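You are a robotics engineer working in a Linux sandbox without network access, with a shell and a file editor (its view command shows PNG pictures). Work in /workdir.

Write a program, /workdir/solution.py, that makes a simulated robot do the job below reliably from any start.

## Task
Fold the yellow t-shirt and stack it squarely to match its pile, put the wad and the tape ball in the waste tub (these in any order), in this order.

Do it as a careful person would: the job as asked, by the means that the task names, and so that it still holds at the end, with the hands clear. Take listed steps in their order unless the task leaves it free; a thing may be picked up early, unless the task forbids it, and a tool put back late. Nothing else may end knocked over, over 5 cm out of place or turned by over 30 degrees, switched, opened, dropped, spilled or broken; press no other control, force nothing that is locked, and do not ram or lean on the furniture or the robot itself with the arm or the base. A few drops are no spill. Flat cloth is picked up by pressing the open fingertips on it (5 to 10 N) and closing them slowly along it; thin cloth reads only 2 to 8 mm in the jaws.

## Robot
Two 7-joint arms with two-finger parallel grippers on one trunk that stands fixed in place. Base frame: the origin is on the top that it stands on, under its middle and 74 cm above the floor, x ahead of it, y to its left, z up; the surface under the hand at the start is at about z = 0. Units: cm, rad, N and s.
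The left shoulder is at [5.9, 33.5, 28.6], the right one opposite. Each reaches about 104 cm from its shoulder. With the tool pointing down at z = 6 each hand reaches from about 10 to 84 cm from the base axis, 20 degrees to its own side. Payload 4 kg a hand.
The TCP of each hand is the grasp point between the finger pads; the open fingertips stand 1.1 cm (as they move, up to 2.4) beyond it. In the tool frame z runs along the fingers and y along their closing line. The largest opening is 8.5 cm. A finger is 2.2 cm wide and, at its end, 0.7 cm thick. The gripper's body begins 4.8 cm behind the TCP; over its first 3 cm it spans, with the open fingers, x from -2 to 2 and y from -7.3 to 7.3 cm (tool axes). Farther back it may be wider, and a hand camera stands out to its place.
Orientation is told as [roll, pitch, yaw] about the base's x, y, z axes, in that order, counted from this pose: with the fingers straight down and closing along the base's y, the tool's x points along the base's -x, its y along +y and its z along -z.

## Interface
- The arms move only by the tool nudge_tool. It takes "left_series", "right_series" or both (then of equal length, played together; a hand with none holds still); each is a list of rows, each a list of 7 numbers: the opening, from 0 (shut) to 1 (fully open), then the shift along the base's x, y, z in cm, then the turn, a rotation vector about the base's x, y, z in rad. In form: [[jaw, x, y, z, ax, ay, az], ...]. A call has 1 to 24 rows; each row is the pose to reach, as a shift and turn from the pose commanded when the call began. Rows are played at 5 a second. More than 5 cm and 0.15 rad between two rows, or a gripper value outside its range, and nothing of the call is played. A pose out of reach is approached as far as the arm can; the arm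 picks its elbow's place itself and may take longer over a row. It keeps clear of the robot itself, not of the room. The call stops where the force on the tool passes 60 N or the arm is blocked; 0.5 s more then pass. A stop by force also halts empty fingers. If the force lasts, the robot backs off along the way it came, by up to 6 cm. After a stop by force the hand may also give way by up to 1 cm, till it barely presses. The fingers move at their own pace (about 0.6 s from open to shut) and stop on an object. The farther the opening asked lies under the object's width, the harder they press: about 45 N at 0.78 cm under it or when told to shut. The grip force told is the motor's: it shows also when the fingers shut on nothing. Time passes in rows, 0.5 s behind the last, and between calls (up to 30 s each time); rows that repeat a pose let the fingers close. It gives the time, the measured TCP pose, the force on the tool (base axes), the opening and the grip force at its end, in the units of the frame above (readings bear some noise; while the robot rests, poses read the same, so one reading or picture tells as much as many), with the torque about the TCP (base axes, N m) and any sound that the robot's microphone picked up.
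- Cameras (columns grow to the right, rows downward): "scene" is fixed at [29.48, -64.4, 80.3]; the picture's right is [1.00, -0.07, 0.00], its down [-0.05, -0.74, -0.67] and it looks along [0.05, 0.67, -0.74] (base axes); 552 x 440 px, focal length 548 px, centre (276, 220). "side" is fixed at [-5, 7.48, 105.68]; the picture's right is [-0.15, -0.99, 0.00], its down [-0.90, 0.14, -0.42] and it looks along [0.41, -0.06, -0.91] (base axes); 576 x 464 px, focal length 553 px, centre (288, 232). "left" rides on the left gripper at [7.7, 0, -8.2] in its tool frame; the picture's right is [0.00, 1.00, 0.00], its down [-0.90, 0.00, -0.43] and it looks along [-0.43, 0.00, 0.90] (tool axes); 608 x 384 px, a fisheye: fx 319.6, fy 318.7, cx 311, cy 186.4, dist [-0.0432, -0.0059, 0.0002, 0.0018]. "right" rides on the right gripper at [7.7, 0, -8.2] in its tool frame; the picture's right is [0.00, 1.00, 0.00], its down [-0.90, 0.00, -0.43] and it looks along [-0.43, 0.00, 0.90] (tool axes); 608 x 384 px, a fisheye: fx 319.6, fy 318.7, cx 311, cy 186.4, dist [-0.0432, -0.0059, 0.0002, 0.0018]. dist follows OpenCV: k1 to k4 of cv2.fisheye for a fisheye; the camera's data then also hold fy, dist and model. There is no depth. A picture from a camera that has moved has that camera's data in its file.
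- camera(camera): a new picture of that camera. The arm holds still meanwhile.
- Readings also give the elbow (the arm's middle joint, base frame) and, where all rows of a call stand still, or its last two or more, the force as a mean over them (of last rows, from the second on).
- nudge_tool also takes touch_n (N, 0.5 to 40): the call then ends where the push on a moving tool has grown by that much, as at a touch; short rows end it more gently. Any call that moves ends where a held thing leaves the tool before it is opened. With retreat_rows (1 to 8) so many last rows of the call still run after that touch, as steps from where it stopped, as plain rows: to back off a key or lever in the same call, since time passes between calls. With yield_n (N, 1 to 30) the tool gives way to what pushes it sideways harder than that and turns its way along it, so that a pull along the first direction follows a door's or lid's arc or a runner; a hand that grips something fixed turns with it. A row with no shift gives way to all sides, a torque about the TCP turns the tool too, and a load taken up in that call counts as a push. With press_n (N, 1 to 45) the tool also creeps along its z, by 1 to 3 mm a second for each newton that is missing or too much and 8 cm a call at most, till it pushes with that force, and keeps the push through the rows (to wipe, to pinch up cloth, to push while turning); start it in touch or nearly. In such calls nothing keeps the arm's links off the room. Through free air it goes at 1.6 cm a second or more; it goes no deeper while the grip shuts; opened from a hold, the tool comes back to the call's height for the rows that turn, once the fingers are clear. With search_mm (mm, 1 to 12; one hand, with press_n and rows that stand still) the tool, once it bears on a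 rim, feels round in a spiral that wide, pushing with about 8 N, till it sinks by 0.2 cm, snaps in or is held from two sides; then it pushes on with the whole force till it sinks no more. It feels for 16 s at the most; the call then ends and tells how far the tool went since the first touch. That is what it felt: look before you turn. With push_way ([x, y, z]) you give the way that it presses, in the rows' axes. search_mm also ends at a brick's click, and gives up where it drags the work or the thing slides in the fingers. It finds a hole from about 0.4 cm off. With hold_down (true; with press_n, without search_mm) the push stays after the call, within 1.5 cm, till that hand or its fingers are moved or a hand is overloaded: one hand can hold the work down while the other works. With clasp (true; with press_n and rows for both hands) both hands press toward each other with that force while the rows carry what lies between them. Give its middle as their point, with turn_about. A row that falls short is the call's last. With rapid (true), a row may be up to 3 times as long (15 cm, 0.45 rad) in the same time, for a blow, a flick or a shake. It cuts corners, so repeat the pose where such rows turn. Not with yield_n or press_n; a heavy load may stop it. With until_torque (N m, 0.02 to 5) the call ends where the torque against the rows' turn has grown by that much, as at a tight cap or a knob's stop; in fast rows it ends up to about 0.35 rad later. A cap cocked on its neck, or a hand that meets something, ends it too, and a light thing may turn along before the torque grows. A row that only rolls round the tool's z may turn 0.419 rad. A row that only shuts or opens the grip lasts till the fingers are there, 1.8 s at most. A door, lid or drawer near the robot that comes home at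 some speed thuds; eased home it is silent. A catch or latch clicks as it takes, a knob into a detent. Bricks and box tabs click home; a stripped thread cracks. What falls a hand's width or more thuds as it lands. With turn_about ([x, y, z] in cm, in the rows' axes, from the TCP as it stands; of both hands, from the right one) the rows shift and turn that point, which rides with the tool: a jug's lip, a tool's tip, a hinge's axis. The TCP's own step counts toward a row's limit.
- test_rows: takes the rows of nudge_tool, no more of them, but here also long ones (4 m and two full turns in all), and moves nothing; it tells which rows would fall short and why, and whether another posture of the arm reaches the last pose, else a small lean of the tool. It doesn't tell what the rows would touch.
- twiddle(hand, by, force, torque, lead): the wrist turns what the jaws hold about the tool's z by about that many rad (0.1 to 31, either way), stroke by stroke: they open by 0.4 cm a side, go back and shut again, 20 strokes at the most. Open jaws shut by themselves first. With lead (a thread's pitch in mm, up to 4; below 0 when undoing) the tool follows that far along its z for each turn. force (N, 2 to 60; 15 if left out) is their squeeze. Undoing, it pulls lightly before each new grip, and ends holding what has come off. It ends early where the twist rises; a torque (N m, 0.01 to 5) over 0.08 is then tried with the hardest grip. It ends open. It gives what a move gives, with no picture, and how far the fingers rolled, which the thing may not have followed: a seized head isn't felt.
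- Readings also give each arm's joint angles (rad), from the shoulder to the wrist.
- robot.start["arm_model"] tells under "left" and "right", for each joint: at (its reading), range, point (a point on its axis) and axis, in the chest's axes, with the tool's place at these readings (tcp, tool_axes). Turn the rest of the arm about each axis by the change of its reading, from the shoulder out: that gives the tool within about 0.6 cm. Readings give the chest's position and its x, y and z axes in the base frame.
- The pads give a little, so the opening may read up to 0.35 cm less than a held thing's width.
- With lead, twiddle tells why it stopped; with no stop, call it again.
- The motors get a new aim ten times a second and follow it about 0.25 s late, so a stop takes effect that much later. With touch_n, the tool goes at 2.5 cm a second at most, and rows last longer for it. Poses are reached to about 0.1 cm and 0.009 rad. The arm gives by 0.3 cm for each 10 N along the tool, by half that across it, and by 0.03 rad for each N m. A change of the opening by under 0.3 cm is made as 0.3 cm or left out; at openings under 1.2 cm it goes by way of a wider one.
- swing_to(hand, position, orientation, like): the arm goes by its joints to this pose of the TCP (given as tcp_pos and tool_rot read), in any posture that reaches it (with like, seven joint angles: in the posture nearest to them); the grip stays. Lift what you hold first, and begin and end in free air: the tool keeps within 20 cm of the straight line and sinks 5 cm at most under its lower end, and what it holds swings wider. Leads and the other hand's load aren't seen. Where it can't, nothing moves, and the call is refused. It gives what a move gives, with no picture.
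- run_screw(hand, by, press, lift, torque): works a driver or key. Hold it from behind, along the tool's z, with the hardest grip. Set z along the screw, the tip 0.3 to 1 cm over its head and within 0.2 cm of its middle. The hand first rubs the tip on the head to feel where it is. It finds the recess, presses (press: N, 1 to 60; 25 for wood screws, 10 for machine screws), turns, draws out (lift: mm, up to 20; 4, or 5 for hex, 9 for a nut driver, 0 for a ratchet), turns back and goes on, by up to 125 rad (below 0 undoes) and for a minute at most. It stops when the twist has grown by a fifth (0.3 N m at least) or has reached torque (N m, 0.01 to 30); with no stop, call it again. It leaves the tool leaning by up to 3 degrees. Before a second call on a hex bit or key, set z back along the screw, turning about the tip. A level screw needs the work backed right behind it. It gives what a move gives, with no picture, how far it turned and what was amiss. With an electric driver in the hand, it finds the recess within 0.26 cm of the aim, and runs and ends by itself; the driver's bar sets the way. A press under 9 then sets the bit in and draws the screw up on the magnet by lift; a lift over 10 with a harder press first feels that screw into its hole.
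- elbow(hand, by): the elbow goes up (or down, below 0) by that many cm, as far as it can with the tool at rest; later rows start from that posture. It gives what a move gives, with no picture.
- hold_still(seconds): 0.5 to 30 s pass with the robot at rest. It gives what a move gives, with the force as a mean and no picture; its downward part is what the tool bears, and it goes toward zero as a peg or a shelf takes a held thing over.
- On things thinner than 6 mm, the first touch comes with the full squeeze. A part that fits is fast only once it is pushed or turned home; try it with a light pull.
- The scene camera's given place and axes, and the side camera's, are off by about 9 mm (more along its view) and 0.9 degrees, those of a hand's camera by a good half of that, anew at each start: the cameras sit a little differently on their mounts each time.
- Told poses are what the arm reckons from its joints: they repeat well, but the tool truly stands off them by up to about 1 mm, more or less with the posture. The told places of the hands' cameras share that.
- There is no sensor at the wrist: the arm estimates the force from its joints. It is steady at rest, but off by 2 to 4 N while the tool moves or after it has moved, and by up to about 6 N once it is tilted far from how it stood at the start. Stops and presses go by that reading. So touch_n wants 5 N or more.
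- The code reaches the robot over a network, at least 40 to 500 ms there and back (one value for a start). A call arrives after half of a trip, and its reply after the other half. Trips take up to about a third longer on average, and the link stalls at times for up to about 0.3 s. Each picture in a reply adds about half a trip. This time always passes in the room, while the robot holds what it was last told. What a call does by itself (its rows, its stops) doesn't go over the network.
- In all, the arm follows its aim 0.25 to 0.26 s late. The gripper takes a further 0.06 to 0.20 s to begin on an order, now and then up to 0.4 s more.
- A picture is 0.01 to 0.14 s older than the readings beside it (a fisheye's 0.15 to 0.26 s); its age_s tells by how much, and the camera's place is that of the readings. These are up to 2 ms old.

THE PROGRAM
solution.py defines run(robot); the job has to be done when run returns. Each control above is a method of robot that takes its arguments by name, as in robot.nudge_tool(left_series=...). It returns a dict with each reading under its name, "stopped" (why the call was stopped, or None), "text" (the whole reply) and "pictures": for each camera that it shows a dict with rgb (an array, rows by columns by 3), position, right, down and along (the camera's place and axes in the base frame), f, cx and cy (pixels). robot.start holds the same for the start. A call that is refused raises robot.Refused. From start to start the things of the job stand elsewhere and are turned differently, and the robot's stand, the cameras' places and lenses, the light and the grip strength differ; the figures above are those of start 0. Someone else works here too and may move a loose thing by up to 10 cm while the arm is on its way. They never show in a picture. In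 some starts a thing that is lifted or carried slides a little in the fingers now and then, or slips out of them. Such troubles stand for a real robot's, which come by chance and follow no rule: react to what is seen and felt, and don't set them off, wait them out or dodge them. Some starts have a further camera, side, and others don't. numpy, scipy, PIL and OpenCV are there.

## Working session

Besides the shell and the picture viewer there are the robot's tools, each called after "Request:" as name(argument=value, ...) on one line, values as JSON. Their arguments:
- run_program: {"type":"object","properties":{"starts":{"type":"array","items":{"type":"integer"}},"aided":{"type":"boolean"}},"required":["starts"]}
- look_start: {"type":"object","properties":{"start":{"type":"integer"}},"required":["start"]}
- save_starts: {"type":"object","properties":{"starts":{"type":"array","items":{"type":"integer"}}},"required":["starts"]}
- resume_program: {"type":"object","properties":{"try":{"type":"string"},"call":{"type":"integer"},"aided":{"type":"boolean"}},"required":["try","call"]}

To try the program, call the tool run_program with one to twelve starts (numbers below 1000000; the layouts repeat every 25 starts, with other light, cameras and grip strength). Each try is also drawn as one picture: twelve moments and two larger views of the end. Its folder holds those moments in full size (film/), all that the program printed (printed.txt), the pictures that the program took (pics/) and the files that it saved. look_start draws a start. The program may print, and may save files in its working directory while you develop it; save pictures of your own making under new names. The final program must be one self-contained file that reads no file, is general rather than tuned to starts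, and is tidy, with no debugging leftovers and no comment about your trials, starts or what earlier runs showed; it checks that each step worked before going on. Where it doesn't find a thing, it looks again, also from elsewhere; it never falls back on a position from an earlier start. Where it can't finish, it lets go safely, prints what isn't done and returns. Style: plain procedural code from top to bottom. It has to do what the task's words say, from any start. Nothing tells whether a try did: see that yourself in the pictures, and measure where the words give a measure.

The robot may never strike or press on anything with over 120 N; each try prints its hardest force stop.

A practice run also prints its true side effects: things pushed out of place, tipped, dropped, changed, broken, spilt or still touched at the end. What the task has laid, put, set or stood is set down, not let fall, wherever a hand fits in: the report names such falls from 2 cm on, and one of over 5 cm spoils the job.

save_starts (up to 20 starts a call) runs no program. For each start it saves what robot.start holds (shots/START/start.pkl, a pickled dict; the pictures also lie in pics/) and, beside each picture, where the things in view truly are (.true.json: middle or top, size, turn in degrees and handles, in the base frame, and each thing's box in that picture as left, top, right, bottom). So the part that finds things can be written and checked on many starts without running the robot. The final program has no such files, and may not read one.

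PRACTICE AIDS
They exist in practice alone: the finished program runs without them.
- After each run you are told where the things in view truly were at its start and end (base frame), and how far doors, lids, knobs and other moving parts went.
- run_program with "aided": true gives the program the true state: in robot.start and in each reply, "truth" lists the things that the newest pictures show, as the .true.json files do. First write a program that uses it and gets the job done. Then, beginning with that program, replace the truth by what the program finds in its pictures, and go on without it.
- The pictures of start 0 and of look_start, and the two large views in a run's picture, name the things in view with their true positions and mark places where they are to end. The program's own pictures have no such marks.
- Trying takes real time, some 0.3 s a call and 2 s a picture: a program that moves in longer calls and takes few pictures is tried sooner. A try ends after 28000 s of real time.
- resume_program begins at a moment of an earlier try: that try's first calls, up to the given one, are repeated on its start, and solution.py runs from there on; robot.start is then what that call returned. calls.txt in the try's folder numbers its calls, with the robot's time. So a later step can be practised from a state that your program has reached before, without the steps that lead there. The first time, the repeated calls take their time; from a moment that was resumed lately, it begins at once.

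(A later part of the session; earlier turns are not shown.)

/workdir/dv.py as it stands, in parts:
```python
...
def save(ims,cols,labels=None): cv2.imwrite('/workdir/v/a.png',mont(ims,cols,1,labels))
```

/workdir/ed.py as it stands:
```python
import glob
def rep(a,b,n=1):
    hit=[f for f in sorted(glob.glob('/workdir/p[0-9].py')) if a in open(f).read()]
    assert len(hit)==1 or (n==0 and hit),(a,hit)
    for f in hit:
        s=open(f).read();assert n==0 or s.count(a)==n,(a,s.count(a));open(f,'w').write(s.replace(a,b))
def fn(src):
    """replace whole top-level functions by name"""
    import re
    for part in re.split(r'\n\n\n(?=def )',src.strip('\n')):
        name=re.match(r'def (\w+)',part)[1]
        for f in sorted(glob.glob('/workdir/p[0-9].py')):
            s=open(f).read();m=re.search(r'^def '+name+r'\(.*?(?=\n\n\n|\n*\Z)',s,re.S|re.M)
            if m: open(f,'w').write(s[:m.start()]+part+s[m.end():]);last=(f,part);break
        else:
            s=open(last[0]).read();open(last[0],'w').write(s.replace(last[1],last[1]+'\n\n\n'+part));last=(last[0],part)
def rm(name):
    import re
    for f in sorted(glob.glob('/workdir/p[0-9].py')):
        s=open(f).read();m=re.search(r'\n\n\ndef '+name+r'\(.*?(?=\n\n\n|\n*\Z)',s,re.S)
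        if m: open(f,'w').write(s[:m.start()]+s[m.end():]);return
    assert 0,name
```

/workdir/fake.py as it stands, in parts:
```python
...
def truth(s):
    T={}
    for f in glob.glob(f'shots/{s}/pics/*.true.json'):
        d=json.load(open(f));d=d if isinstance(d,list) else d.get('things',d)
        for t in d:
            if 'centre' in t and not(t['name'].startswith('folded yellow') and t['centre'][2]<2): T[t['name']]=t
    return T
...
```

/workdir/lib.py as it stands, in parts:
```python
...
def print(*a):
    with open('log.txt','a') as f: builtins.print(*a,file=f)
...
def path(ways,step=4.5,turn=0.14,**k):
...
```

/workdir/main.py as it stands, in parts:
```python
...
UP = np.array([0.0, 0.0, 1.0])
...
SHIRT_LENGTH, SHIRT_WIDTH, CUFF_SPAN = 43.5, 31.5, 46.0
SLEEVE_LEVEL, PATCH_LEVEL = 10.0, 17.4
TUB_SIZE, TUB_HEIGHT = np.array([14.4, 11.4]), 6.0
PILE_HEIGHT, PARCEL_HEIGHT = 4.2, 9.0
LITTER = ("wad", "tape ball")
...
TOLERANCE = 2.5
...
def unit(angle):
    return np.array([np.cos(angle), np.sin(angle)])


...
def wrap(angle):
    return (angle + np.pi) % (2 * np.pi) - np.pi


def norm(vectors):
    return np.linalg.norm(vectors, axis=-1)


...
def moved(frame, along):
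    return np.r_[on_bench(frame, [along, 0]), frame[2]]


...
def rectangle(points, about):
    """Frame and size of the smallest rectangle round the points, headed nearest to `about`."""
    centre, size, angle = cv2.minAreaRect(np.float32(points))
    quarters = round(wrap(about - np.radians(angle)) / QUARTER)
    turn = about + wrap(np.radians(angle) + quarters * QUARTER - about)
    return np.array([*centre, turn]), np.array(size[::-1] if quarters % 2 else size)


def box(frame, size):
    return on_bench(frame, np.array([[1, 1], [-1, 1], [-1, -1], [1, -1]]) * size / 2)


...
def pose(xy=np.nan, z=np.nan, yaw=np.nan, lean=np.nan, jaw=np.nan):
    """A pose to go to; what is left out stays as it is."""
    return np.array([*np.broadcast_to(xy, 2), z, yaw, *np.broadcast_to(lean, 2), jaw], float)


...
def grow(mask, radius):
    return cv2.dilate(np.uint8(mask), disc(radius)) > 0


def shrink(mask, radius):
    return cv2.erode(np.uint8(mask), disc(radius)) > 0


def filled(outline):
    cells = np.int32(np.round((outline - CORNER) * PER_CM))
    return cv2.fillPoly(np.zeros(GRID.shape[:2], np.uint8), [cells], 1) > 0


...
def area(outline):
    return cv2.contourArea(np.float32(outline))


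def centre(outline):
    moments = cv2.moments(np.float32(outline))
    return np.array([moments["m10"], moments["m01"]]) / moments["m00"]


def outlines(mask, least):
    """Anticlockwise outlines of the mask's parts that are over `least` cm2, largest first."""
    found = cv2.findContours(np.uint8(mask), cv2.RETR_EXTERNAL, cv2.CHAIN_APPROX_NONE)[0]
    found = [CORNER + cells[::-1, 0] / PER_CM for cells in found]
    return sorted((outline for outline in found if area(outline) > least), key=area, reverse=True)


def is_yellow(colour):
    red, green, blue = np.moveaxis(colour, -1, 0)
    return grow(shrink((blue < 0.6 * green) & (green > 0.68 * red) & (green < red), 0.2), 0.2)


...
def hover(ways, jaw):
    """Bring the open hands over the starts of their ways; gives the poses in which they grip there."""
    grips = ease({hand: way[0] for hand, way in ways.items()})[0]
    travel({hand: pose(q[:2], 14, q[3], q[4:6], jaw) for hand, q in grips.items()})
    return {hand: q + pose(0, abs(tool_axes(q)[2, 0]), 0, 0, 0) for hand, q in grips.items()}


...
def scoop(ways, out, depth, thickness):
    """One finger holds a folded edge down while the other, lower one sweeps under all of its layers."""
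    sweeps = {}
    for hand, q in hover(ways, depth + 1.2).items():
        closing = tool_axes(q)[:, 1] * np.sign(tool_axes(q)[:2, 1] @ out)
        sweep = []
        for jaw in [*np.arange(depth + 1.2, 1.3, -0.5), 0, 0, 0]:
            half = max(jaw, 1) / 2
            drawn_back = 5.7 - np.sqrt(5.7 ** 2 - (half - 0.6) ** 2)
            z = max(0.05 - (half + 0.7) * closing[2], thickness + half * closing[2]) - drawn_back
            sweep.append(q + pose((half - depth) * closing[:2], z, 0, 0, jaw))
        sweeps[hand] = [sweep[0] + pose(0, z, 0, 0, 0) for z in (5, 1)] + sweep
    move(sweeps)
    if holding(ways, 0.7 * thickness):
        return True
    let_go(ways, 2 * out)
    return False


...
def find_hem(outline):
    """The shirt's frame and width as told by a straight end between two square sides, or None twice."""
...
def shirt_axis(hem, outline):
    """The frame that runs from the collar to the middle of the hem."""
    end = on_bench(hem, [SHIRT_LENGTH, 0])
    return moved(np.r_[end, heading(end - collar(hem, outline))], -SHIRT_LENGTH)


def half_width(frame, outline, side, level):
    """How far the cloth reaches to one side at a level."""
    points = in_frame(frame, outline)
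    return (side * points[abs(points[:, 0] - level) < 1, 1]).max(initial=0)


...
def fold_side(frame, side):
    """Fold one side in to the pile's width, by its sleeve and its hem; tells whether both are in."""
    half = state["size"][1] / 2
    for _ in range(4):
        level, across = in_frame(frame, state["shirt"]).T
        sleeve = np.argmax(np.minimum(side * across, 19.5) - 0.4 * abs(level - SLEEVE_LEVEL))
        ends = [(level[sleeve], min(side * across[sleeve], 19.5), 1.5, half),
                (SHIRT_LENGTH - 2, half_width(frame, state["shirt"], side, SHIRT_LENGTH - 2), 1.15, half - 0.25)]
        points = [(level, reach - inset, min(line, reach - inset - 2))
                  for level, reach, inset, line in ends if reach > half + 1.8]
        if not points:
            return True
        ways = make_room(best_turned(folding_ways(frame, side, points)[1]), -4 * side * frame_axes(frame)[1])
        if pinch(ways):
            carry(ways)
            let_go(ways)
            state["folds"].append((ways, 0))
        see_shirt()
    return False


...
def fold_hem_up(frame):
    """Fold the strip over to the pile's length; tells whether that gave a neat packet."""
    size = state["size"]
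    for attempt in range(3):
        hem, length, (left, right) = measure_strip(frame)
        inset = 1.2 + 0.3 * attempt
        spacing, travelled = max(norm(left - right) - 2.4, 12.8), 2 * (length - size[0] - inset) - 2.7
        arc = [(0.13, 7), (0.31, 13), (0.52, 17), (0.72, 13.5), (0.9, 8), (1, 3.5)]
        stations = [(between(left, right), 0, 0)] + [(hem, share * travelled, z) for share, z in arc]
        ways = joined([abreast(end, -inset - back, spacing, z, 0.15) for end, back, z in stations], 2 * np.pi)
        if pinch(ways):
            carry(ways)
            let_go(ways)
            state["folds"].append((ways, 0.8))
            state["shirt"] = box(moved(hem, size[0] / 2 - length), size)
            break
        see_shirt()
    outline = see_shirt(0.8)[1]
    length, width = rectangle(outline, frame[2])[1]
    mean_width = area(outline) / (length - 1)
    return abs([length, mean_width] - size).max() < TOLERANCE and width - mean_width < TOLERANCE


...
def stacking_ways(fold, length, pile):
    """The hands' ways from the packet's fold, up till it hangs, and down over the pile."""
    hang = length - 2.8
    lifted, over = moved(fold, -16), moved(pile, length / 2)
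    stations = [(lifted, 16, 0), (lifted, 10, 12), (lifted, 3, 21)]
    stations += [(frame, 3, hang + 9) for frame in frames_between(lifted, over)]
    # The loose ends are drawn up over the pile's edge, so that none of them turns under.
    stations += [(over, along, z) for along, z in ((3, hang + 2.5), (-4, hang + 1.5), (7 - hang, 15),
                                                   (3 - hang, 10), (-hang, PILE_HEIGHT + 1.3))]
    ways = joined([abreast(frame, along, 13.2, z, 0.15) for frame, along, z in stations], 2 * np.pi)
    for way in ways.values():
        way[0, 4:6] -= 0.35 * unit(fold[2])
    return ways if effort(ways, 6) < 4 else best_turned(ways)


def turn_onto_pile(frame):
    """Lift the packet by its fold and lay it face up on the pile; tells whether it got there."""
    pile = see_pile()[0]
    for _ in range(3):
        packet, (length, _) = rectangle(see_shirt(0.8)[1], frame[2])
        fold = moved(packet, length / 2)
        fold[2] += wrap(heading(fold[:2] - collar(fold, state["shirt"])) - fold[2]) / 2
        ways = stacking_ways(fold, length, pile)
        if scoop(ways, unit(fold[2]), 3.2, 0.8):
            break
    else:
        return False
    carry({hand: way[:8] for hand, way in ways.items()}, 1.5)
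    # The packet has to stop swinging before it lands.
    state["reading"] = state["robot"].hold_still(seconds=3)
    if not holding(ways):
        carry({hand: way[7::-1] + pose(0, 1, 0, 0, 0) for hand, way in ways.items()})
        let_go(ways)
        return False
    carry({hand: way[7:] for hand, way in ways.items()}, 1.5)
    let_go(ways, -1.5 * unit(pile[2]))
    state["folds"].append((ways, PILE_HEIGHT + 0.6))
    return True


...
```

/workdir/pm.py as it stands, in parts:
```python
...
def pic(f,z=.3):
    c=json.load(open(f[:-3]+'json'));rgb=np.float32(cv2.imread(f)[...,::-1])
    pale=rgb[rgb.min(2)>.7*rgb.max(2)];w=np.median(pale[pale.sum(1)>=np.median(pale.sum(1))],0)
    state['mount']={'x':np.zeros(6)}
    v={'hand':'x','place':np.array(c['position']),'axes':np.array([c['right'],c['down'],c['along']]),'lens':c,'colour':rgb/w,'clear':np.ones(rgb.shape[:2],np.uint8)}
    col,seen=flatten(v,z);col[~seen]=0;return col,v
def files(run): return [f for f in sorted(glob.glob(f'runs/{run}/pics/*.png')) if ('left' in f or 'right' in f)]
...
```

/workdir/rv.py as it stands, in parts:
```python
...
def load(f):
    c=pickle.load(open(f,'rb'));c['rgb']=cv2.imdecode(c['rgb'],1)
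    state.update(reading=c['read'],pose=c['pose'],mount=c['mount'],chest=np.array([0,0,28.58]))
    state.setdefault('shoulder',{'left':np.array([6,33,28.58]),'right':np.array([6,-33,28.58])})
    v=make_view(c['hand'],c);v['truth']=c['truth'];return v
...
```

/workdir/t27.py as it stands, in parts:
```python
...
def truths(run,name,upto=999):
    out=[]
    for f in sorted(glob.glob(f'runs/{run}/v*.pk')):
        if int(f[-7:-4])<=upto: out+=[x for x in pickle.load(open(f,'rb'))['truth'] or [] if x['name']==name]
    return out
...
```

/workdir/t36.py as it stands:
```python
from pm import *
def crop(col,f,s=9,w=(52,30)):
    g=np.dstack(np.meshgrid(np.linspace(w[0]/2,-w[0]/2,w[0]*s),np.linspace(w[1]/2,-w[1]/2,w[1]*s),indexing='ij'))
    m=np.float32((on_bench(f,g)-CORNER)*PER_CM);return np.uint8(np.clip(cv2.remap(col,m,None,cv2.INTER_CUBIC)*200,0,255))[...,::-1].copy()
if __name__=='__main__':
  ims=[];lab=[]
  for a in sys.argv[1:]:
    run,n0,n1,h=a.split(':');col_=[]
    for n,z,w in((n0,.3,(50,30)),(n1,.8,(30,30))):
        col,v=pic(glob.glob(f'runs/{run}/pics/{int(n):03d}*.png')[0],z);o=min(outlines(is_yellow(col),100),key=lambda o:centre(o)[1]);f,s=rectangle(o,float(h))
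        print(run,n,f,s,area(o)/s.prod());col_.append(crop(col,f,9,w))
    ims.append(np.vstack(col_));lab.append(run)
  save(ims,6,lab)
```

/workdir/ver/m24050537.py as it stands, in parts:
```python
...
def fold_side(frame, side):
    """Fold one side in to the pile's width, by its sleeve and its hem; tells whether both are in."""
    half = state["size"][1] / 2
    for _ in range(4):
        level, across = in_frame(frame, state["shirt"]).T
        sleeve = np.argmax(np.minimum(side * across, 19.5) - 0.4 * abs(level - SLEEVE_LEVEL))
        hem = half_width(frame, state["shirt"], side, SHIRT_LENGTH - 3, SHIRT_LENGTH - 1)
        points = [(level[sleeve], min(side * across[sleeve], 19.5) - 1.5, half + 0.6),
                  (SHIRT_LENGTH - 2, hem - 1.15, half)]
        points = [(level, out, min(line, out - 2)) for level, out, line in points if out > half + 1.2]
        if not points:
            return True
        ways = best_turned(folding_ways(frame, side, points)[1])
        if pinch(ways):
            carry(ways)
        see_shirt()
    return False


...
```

View /workdir/v/b.png

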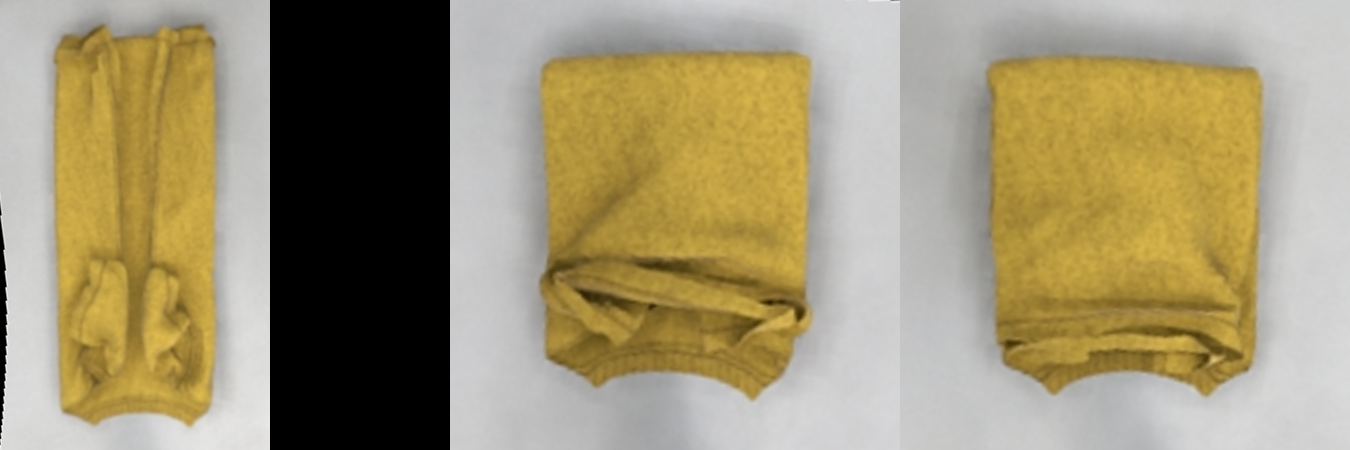

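View /workdir/v/a.png

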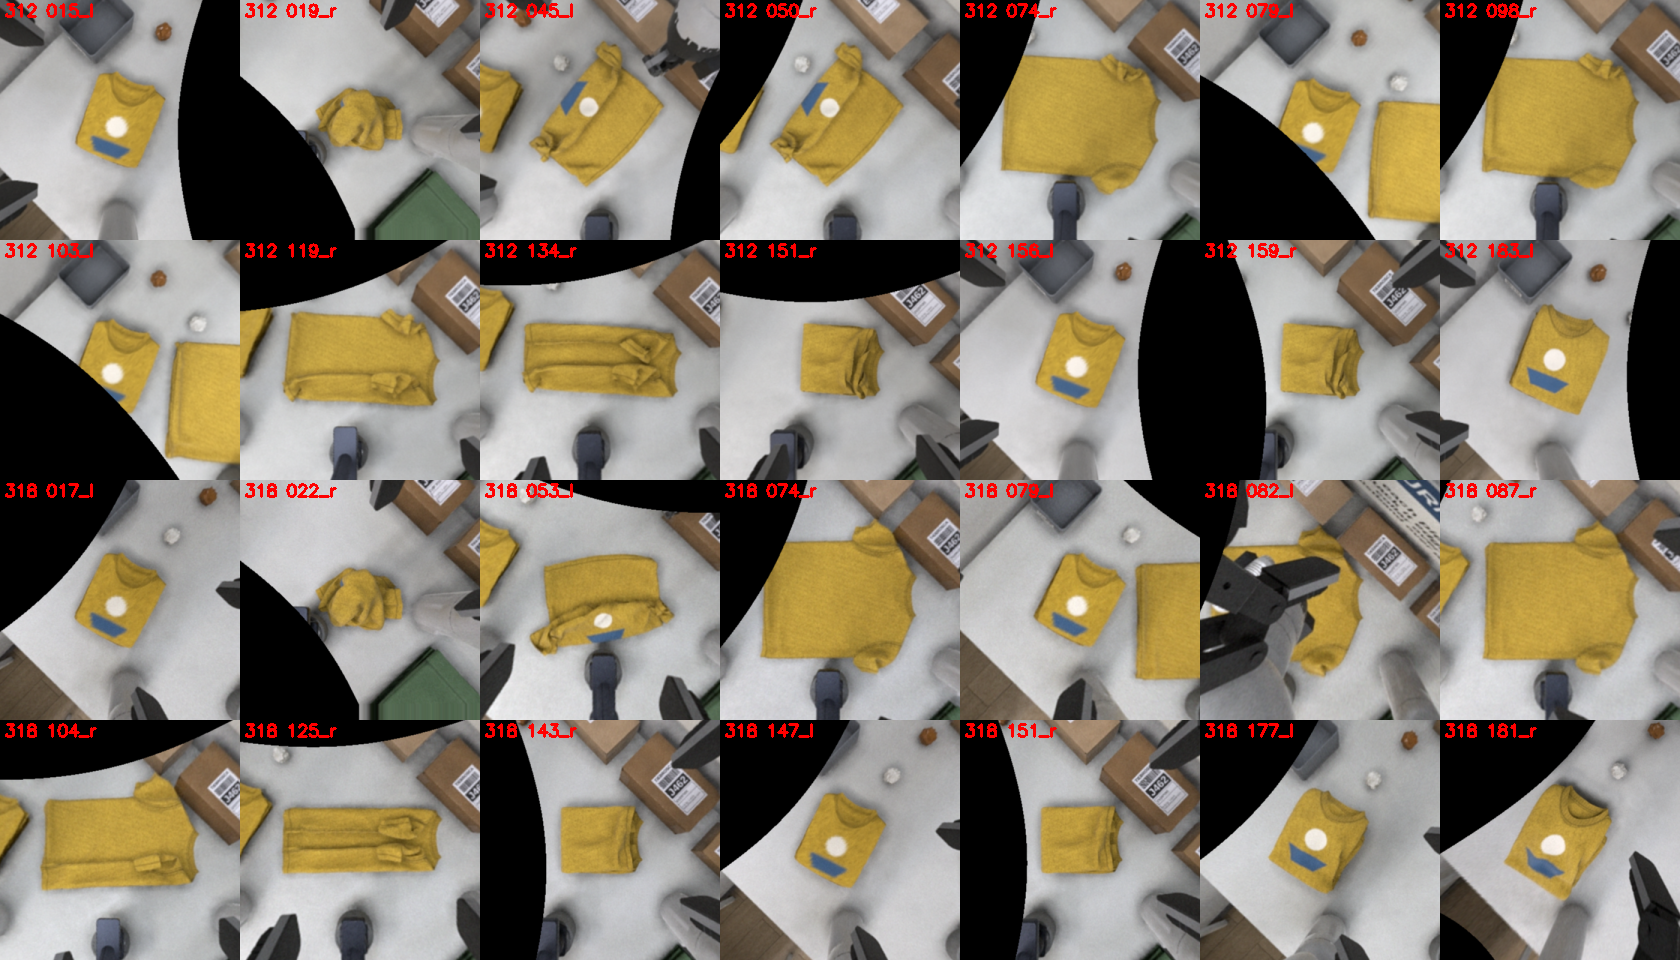

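```bash
cd /workdir && cat > t48.py <<'E'
"""t48.py NNN: last flat shirt, strip and packet of unaided runs"""
from t36 import *
from fake import truth
from multiprocessing import Pool
def one(d):
    run=d[5:];n=int(run[9:])%25;T=truth(n)['folded yellow t-shirt'];tp=np.r_[T['centre'][:2],wrap(np.radians(T['yaw']+90))]
    seq=[]
    for f in files(run)[7:]:
        col,v=pic(f);o=outlines(shrink(grow(is_yellow(col),.4),.4)&~grow(filled(box(tp,np.array([23,19]))),2),250)
        if o: seq.append((f,col,o[0],area(o[0]),sorted(rectangle(o[0],0)[1])))
    k=[i for i,s in enumerate(seq) if 650<s[3]<900 and s[4][1]>41 and s[4][0]<23 and i+1<len(seq) and seq[i+1][3]<480][-1]
    fl=[s for s in seq[:k] if s[3]>1280][-1];hem=find_hem(fl[2])[0];h=hem[2] if hem is not None else 0
    f,col,o,_,_=seq[k];r,(l,w)=rectangle(o,h);ax=shirt_axis(moved(r,l/2-SHIRT_LENGTH),o)
    s=f"{run} strip L {[round(half_width(ax,o,1,a),1).item() for a in(5,12,22,32,41)]} R {[round(half_width(ax,o,-1,a),1).item() for a in(5,12,22,32,41)]}"
    a=crop(col,moved(ax,22)+np.pi*UP,6,(48,24))
    col,v=pic(seq[k+1][0],.8);o=min(outlines(shrink(grow(is_yellow(col),.4),.4),100),key=lambda x:norm(centre(x)-centre(seq[k+1][2])));r,sz=rectangle(o,h)
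    s+=f" packet {sz.round(1)} mean {area(o)/(sz[0]-1):.1f}"
    return s,np.vstack([a,crop(col,r+np.pi*UP,6,(27,24))]),run[9:]
with Pool(6) as p: R=p.map(one,[d for r in sys.argv[1:] for d in sorted(glob.glob(f'runs/{r}*'))])
for r in R: print(r[0])
save([r[1] for r in R],12,[r[2] for r in R])
E
OMP_NUM_THREADS=1 python t48.py 049
```

```text
049_start300 strip L [7.9, 8.2, 8.4, 8.3, 7.9] R [8.5, 8.5, 8.5, 8.5, 8.5] packet [21.3 17.5] mean 16.9
049_start301 strip L [7.7, 7.9, 8.1, 8.4, 8.3] R [8.9, 8.8, 8.7, 8.7, 8.5] packet [21.7 17.8] mean 16.7
049_start302 strip L [8.8, 8.7, 9.2, 9.1, 8.2] R [8.5, 8.5, 8.6, 8.9, 8.3] packet [22.3 18.1] mean 16.9
049_start303 strip L [8.8, 8.8, 8.9, 9.1, 9.0] R [9.4, 9.3, 9.0, 9.1, 8.8] packet [21.8 19. ] mean 17.9
049_start304 strip L [8.7, 8.8, 9.0, 9.2, 8.8] R [7.5, 7.6, 7.9, 8.6, 8.8] packet [22.6 17.8] mean 17.3
049_start306 strip L [8.2, 8.4, 8.6, 8.8, 9.0] R [8.3, 8.2, 8.3, 8.9, 9.0] packet [21.9 18.1] mean 16.9
049_start309 strip L [8.6, 8.6, 8.8, 9.3, 9.0] R [8.6, 8.9, 8.9, 9.3, 9.3] packet [23.2 18.6] mean 17.4
049_start311 strip L [8.5, 8.6, 8.8, 9.0, 8.6] R [9.4, 9.2, 9.1, 9.2, 8.9] packet [23.3 18.3] mean 17.5
049_start312 strip L [7.1, 7.4, 7.8, 8.2, 9.3] R [10.4, 10.9, 10.7, 10.1, 9.5] packet [22.3 19.4] mean 17.9
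049_start316 strip L [8.6, 8.6, 8.6, 8.7, 8.7] R [7.9, 8.1, 8.4, 8.7, 8.7] packet [21.7 17.9] mean 17.2
049_start317 strip L [7.9, 8.1, 8.5, 8.9, 8.8] R [9.5, 9.5, 9.1, 9.1, 9.1] packet [22.8 18.3] mean 17.3
049_start318 strip L [8.8, 8.7, 8.8, 8.9, 8.9] R [8.2, 8.5, 8.6, 8.6, 8.9] packet [22.2 18.3] mean 17.5
```

View /workdir/v/a.png

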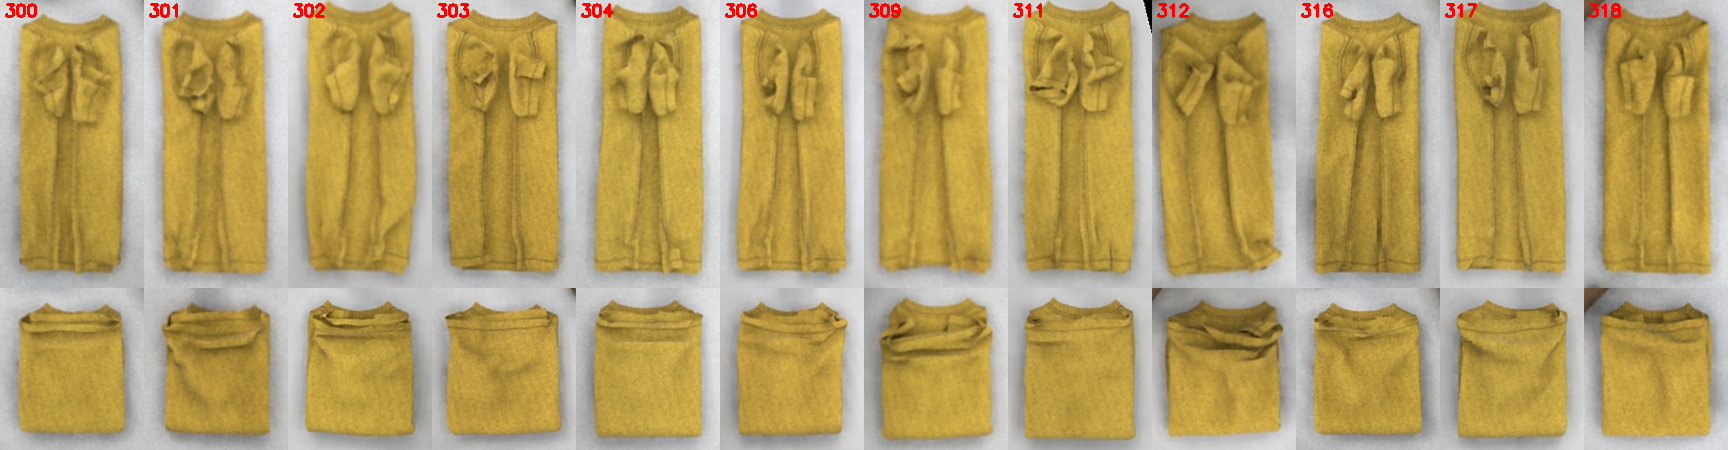

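```bash
cd /workdir && python - <<'E'
from t36 import *
from fake import truth
np.set_printoptions(precision=0)
for d in sorted(glob.glob('runs/049*')):
    run=d[5:];T=truth(int(run[9:])%25);s=run[9:]+' '
    for f in files(run)[-12:]:
        c=json.load(open(f[:-3]+'json'));p=np.array(c['position']);a=np.array(c['along']);g=(p-a*p[2]/a[2])[:2]
        k=min(('wad','tape ball','waste tub','folded yellow t-shirt'),key=lambda k:norm(g-T[k]['centre'][:2]))
        s+=f"{f.split('/')[-1][:3]}:{k[:3]}{p[2]:.0f} "
    print(s)
E
python - <<'E'
import sys;sys.path.insert(0,'/workdir');import os;os.chdir('/workdir')
from t27 import *
print(truths('047_start22','yellow t-shirt')[-1]);print(truths('047_start22','folded yellow t-shirt')[-2:])
E
```

```text
300 112:fol45 116:fol44 120:fol43 140:fol49 143:wad38 145:wad26 153:was36 161:was36 164:tap38 166:tap26 172:was36 180:was36 
301 122:fol45 127:fol44 130:wad43 152:fol49 155:wad38 157:wad26 163:was36 171:was36 174:tap38 176:tap26 182:was36 190:was36 
302 430:fol45 433:fol44 437:fol43 455:fol49 459:wad38 461:wad26 467:was36 475:was36 477:tap38 479:tap26 485:was36 492:was36 
303 115:fol45 119:fol44 123:fol44 141:fol49 143:wad38 146:wad26 152:was36 160:was36 163:tap38 165:tap26 171:was36 179:was36 
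304 117:fol45 121:fol44 125:fol43 147:fol49 149:wad38 151:wad26 158:was36 166:was36 168:tap38 170:tap26 177:was36 185:was36 
306 116:tap45 120:fol44 124:tap43 144:fol49 146:wad38 148:wad26 155:was36 163:was36 165:tap38 167:tap26 174:was36 182:was36 
309 111:fol45 116:fol44 119:fol43 139:fol49 141:wad38 144:wad26 150:wad36 158:wad36 161:tap38 163:tap26 169:wad36 177:wad36 
311 117:fol45 121:fol44 125:fol43 144:fol49 147:wad38 149:wad26 155:was36 163:was36 165:tap38 168:tap26 174:was36 182:was36 
312 151:wad45 156:fol44 159:wad44 183:fol49 187:wad38 191:wad26 198:was36 205:was36 210:wad38 214:tap26 220:was36 228:was36 
316 113:fol45 118:fol44 121:fol44 140:fol49 143:wad38 145:wad26 153:was36 161:was36 163:tap38 165:tap26 172:was36 179:was36 
317 116:wad45 120:fol44 124:wad43 145:fol49 147:wad38 149:wad26 156:was36 164:was36 166:tap38 168:tap26 175:was36 183:was36 
318 143:tap45 147:fol44 151:tap43 177:fol49 181:wad38 185:wad26 191:was36 199:was36 202:tap38 207:tap26 213:was36 221:was36 
{'name': 'yellow t-shirt', 'centre': [28.3, 33.4, 5.4], 'corners': [[20.4, 22.6, 5.5], [41.0, 26.0, 4.8], [37.8, 44.5, 4.4], [17.0, 41.0, 5.4]], 'top_z': 7.2, 'own_corners': [[36.2, 40.0, 4.8], [36.7, 29.2, 5.5], [34.5, 27.5, 5.5], [29.5, 40.6, 5.3]], 'lies_open': 0.3, 'neck': [40.2, 35.8, 4.1]}
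[{'name': 'folded yellow t-shirt', 'centre': [28.7, 33.0, 3.1], 'size': [18.9, 22.9, 2.1], 'yaw': -83.0, 'tilt': 0, 'foot_top_z': [2.1, 4.2]}, {'name': 'folded yellow t-shirt', 'centre': [28.7, 33.8, 1.0], 'size': [18.9, 22.9, 2.1], 'yaw': -85.0, 'tilt': 0, 'foot_top_z': [-0.2, 2.2]}]
```

```bash
cd /workdir && python - <<'E'
from ed import *
rep('min(side * across[sleeve], 19.5), 1.5, half),','min(side * across[sleeve], 19.5), 1.5, half + 0.3),')
rep('1.15, half - 0.25)]','1.15, half)]')
rep('''    mean_width = area(outline) / (length - 1)
    return abs([length, mean_width] - size).max() < TOLERANCE and width - mean_width < TOLERANCE''',
'''    bulge = width - area(outline) / (length - 1)
    return abs([length, width - bulge / 2] - size).max() < TOLERANCE and bulge < TOLERANCE''')
rep('hover(ways, depth + 1.2)','hover(ways, depth + 1.4)')
rep('np.arange(depth + 1.2, 1.3, -0.5)','np.arange(depth + 1.4, 1.3, -0.5)')
rep('pose((half - depth) * closing[:2], z, 0, 0, jaw)','pose(half * closing[:2] - depth * out, z, 0, 0, jaw)')
rep('scoop(ways, unit(fold[2]), 3.2, 0.8)','scoop(ways, unit(fold[2]), 3, 0.8)')
rep('''    lifted, over = moved(fold, -16), moved(pile, length / 2)
''','''    lifted, over = moved(fold, -16), moved(moved(pile, -length / 2) - HANGING_SKEW * UP, length)
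''')
rep('''SLEEVE_LEVEL, PATCH_LEVEL = 10.0, 17.4
''','''SLEEVE_LEVEL, PATCH_LEVEL = 10.0, 17.4
HANGING_SKEW = 0.025
''')
E
python -c "import dv" && cp main.py solution.py && diff bak/r049/solution.py solution.py; awk 'length>117' solution.py
```

```text
41a42
> HANGING_SKEW = 0.025
889c890
<     for hand, q in hover(ways, depth + 1.2).items():
---
>     for hand, q in hover(ways, depth + 1.4).items():
892c893
<         for jaw in [*np.arange(depth + 1.2, 1.3, -0.5), 0, 0, 0]:
---
>         for jaw in [*np.arange(depth + 1.4, 1.3, -0.5), 0, 0, 0]:
896c897
<             sweep.append(q + pose((half - depth) * closing[:2], z, 0, 0, jaw))
---
>             sweep.append(q + pose(half * closing[:2] - depth * out, z, 0, 0, jaw))
1135,1136c1136,1137
<         ends = [(level[sleeve], min(side * across[sleeve], 19.5), 1.5, half),
<                 (SHIRT_LENGTH - 2, half_width(frame, state["shirt"], side, SHIRT_LENGTH - 2), 1.15, half - 0.25)]
---
>         ends = [(level[sleeve], min(side * across[sleeve], 19.5), 1.5, half + 0.3),
>                 (SHIRT_LENGTH - 2, half_width(frame, state["shirt"], side, SHIRT_LENGTH - 2), 1.15, half)]
1180,1181c1181,1182
<     mean_width = area(outline) / (length - 1)
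<     return abs([length, mean_width] - size).max() < TOLERANCE and width - mean_width < TOLERANCE
---
>     bulge = width - area(outline) / (length - 1)
>     return abs([length, width - bulge / 2] - size).max() < TOLERANCE and bulge < TOLERANCE
1200c1201
<     lifted, over = moved(fold, -16), moved(pile, length / 2)
---
>     lifted, over = moved(fold, -16), moved(moved(pile, -length / 2) - HANGING_SKEW * UP, length)
1220c1221
<         if scoop(ways, unit(fold[2]), 3.2, 0.8):
---
>         if scoop(ways, unit(fold[2]), 3, 0.8):
```

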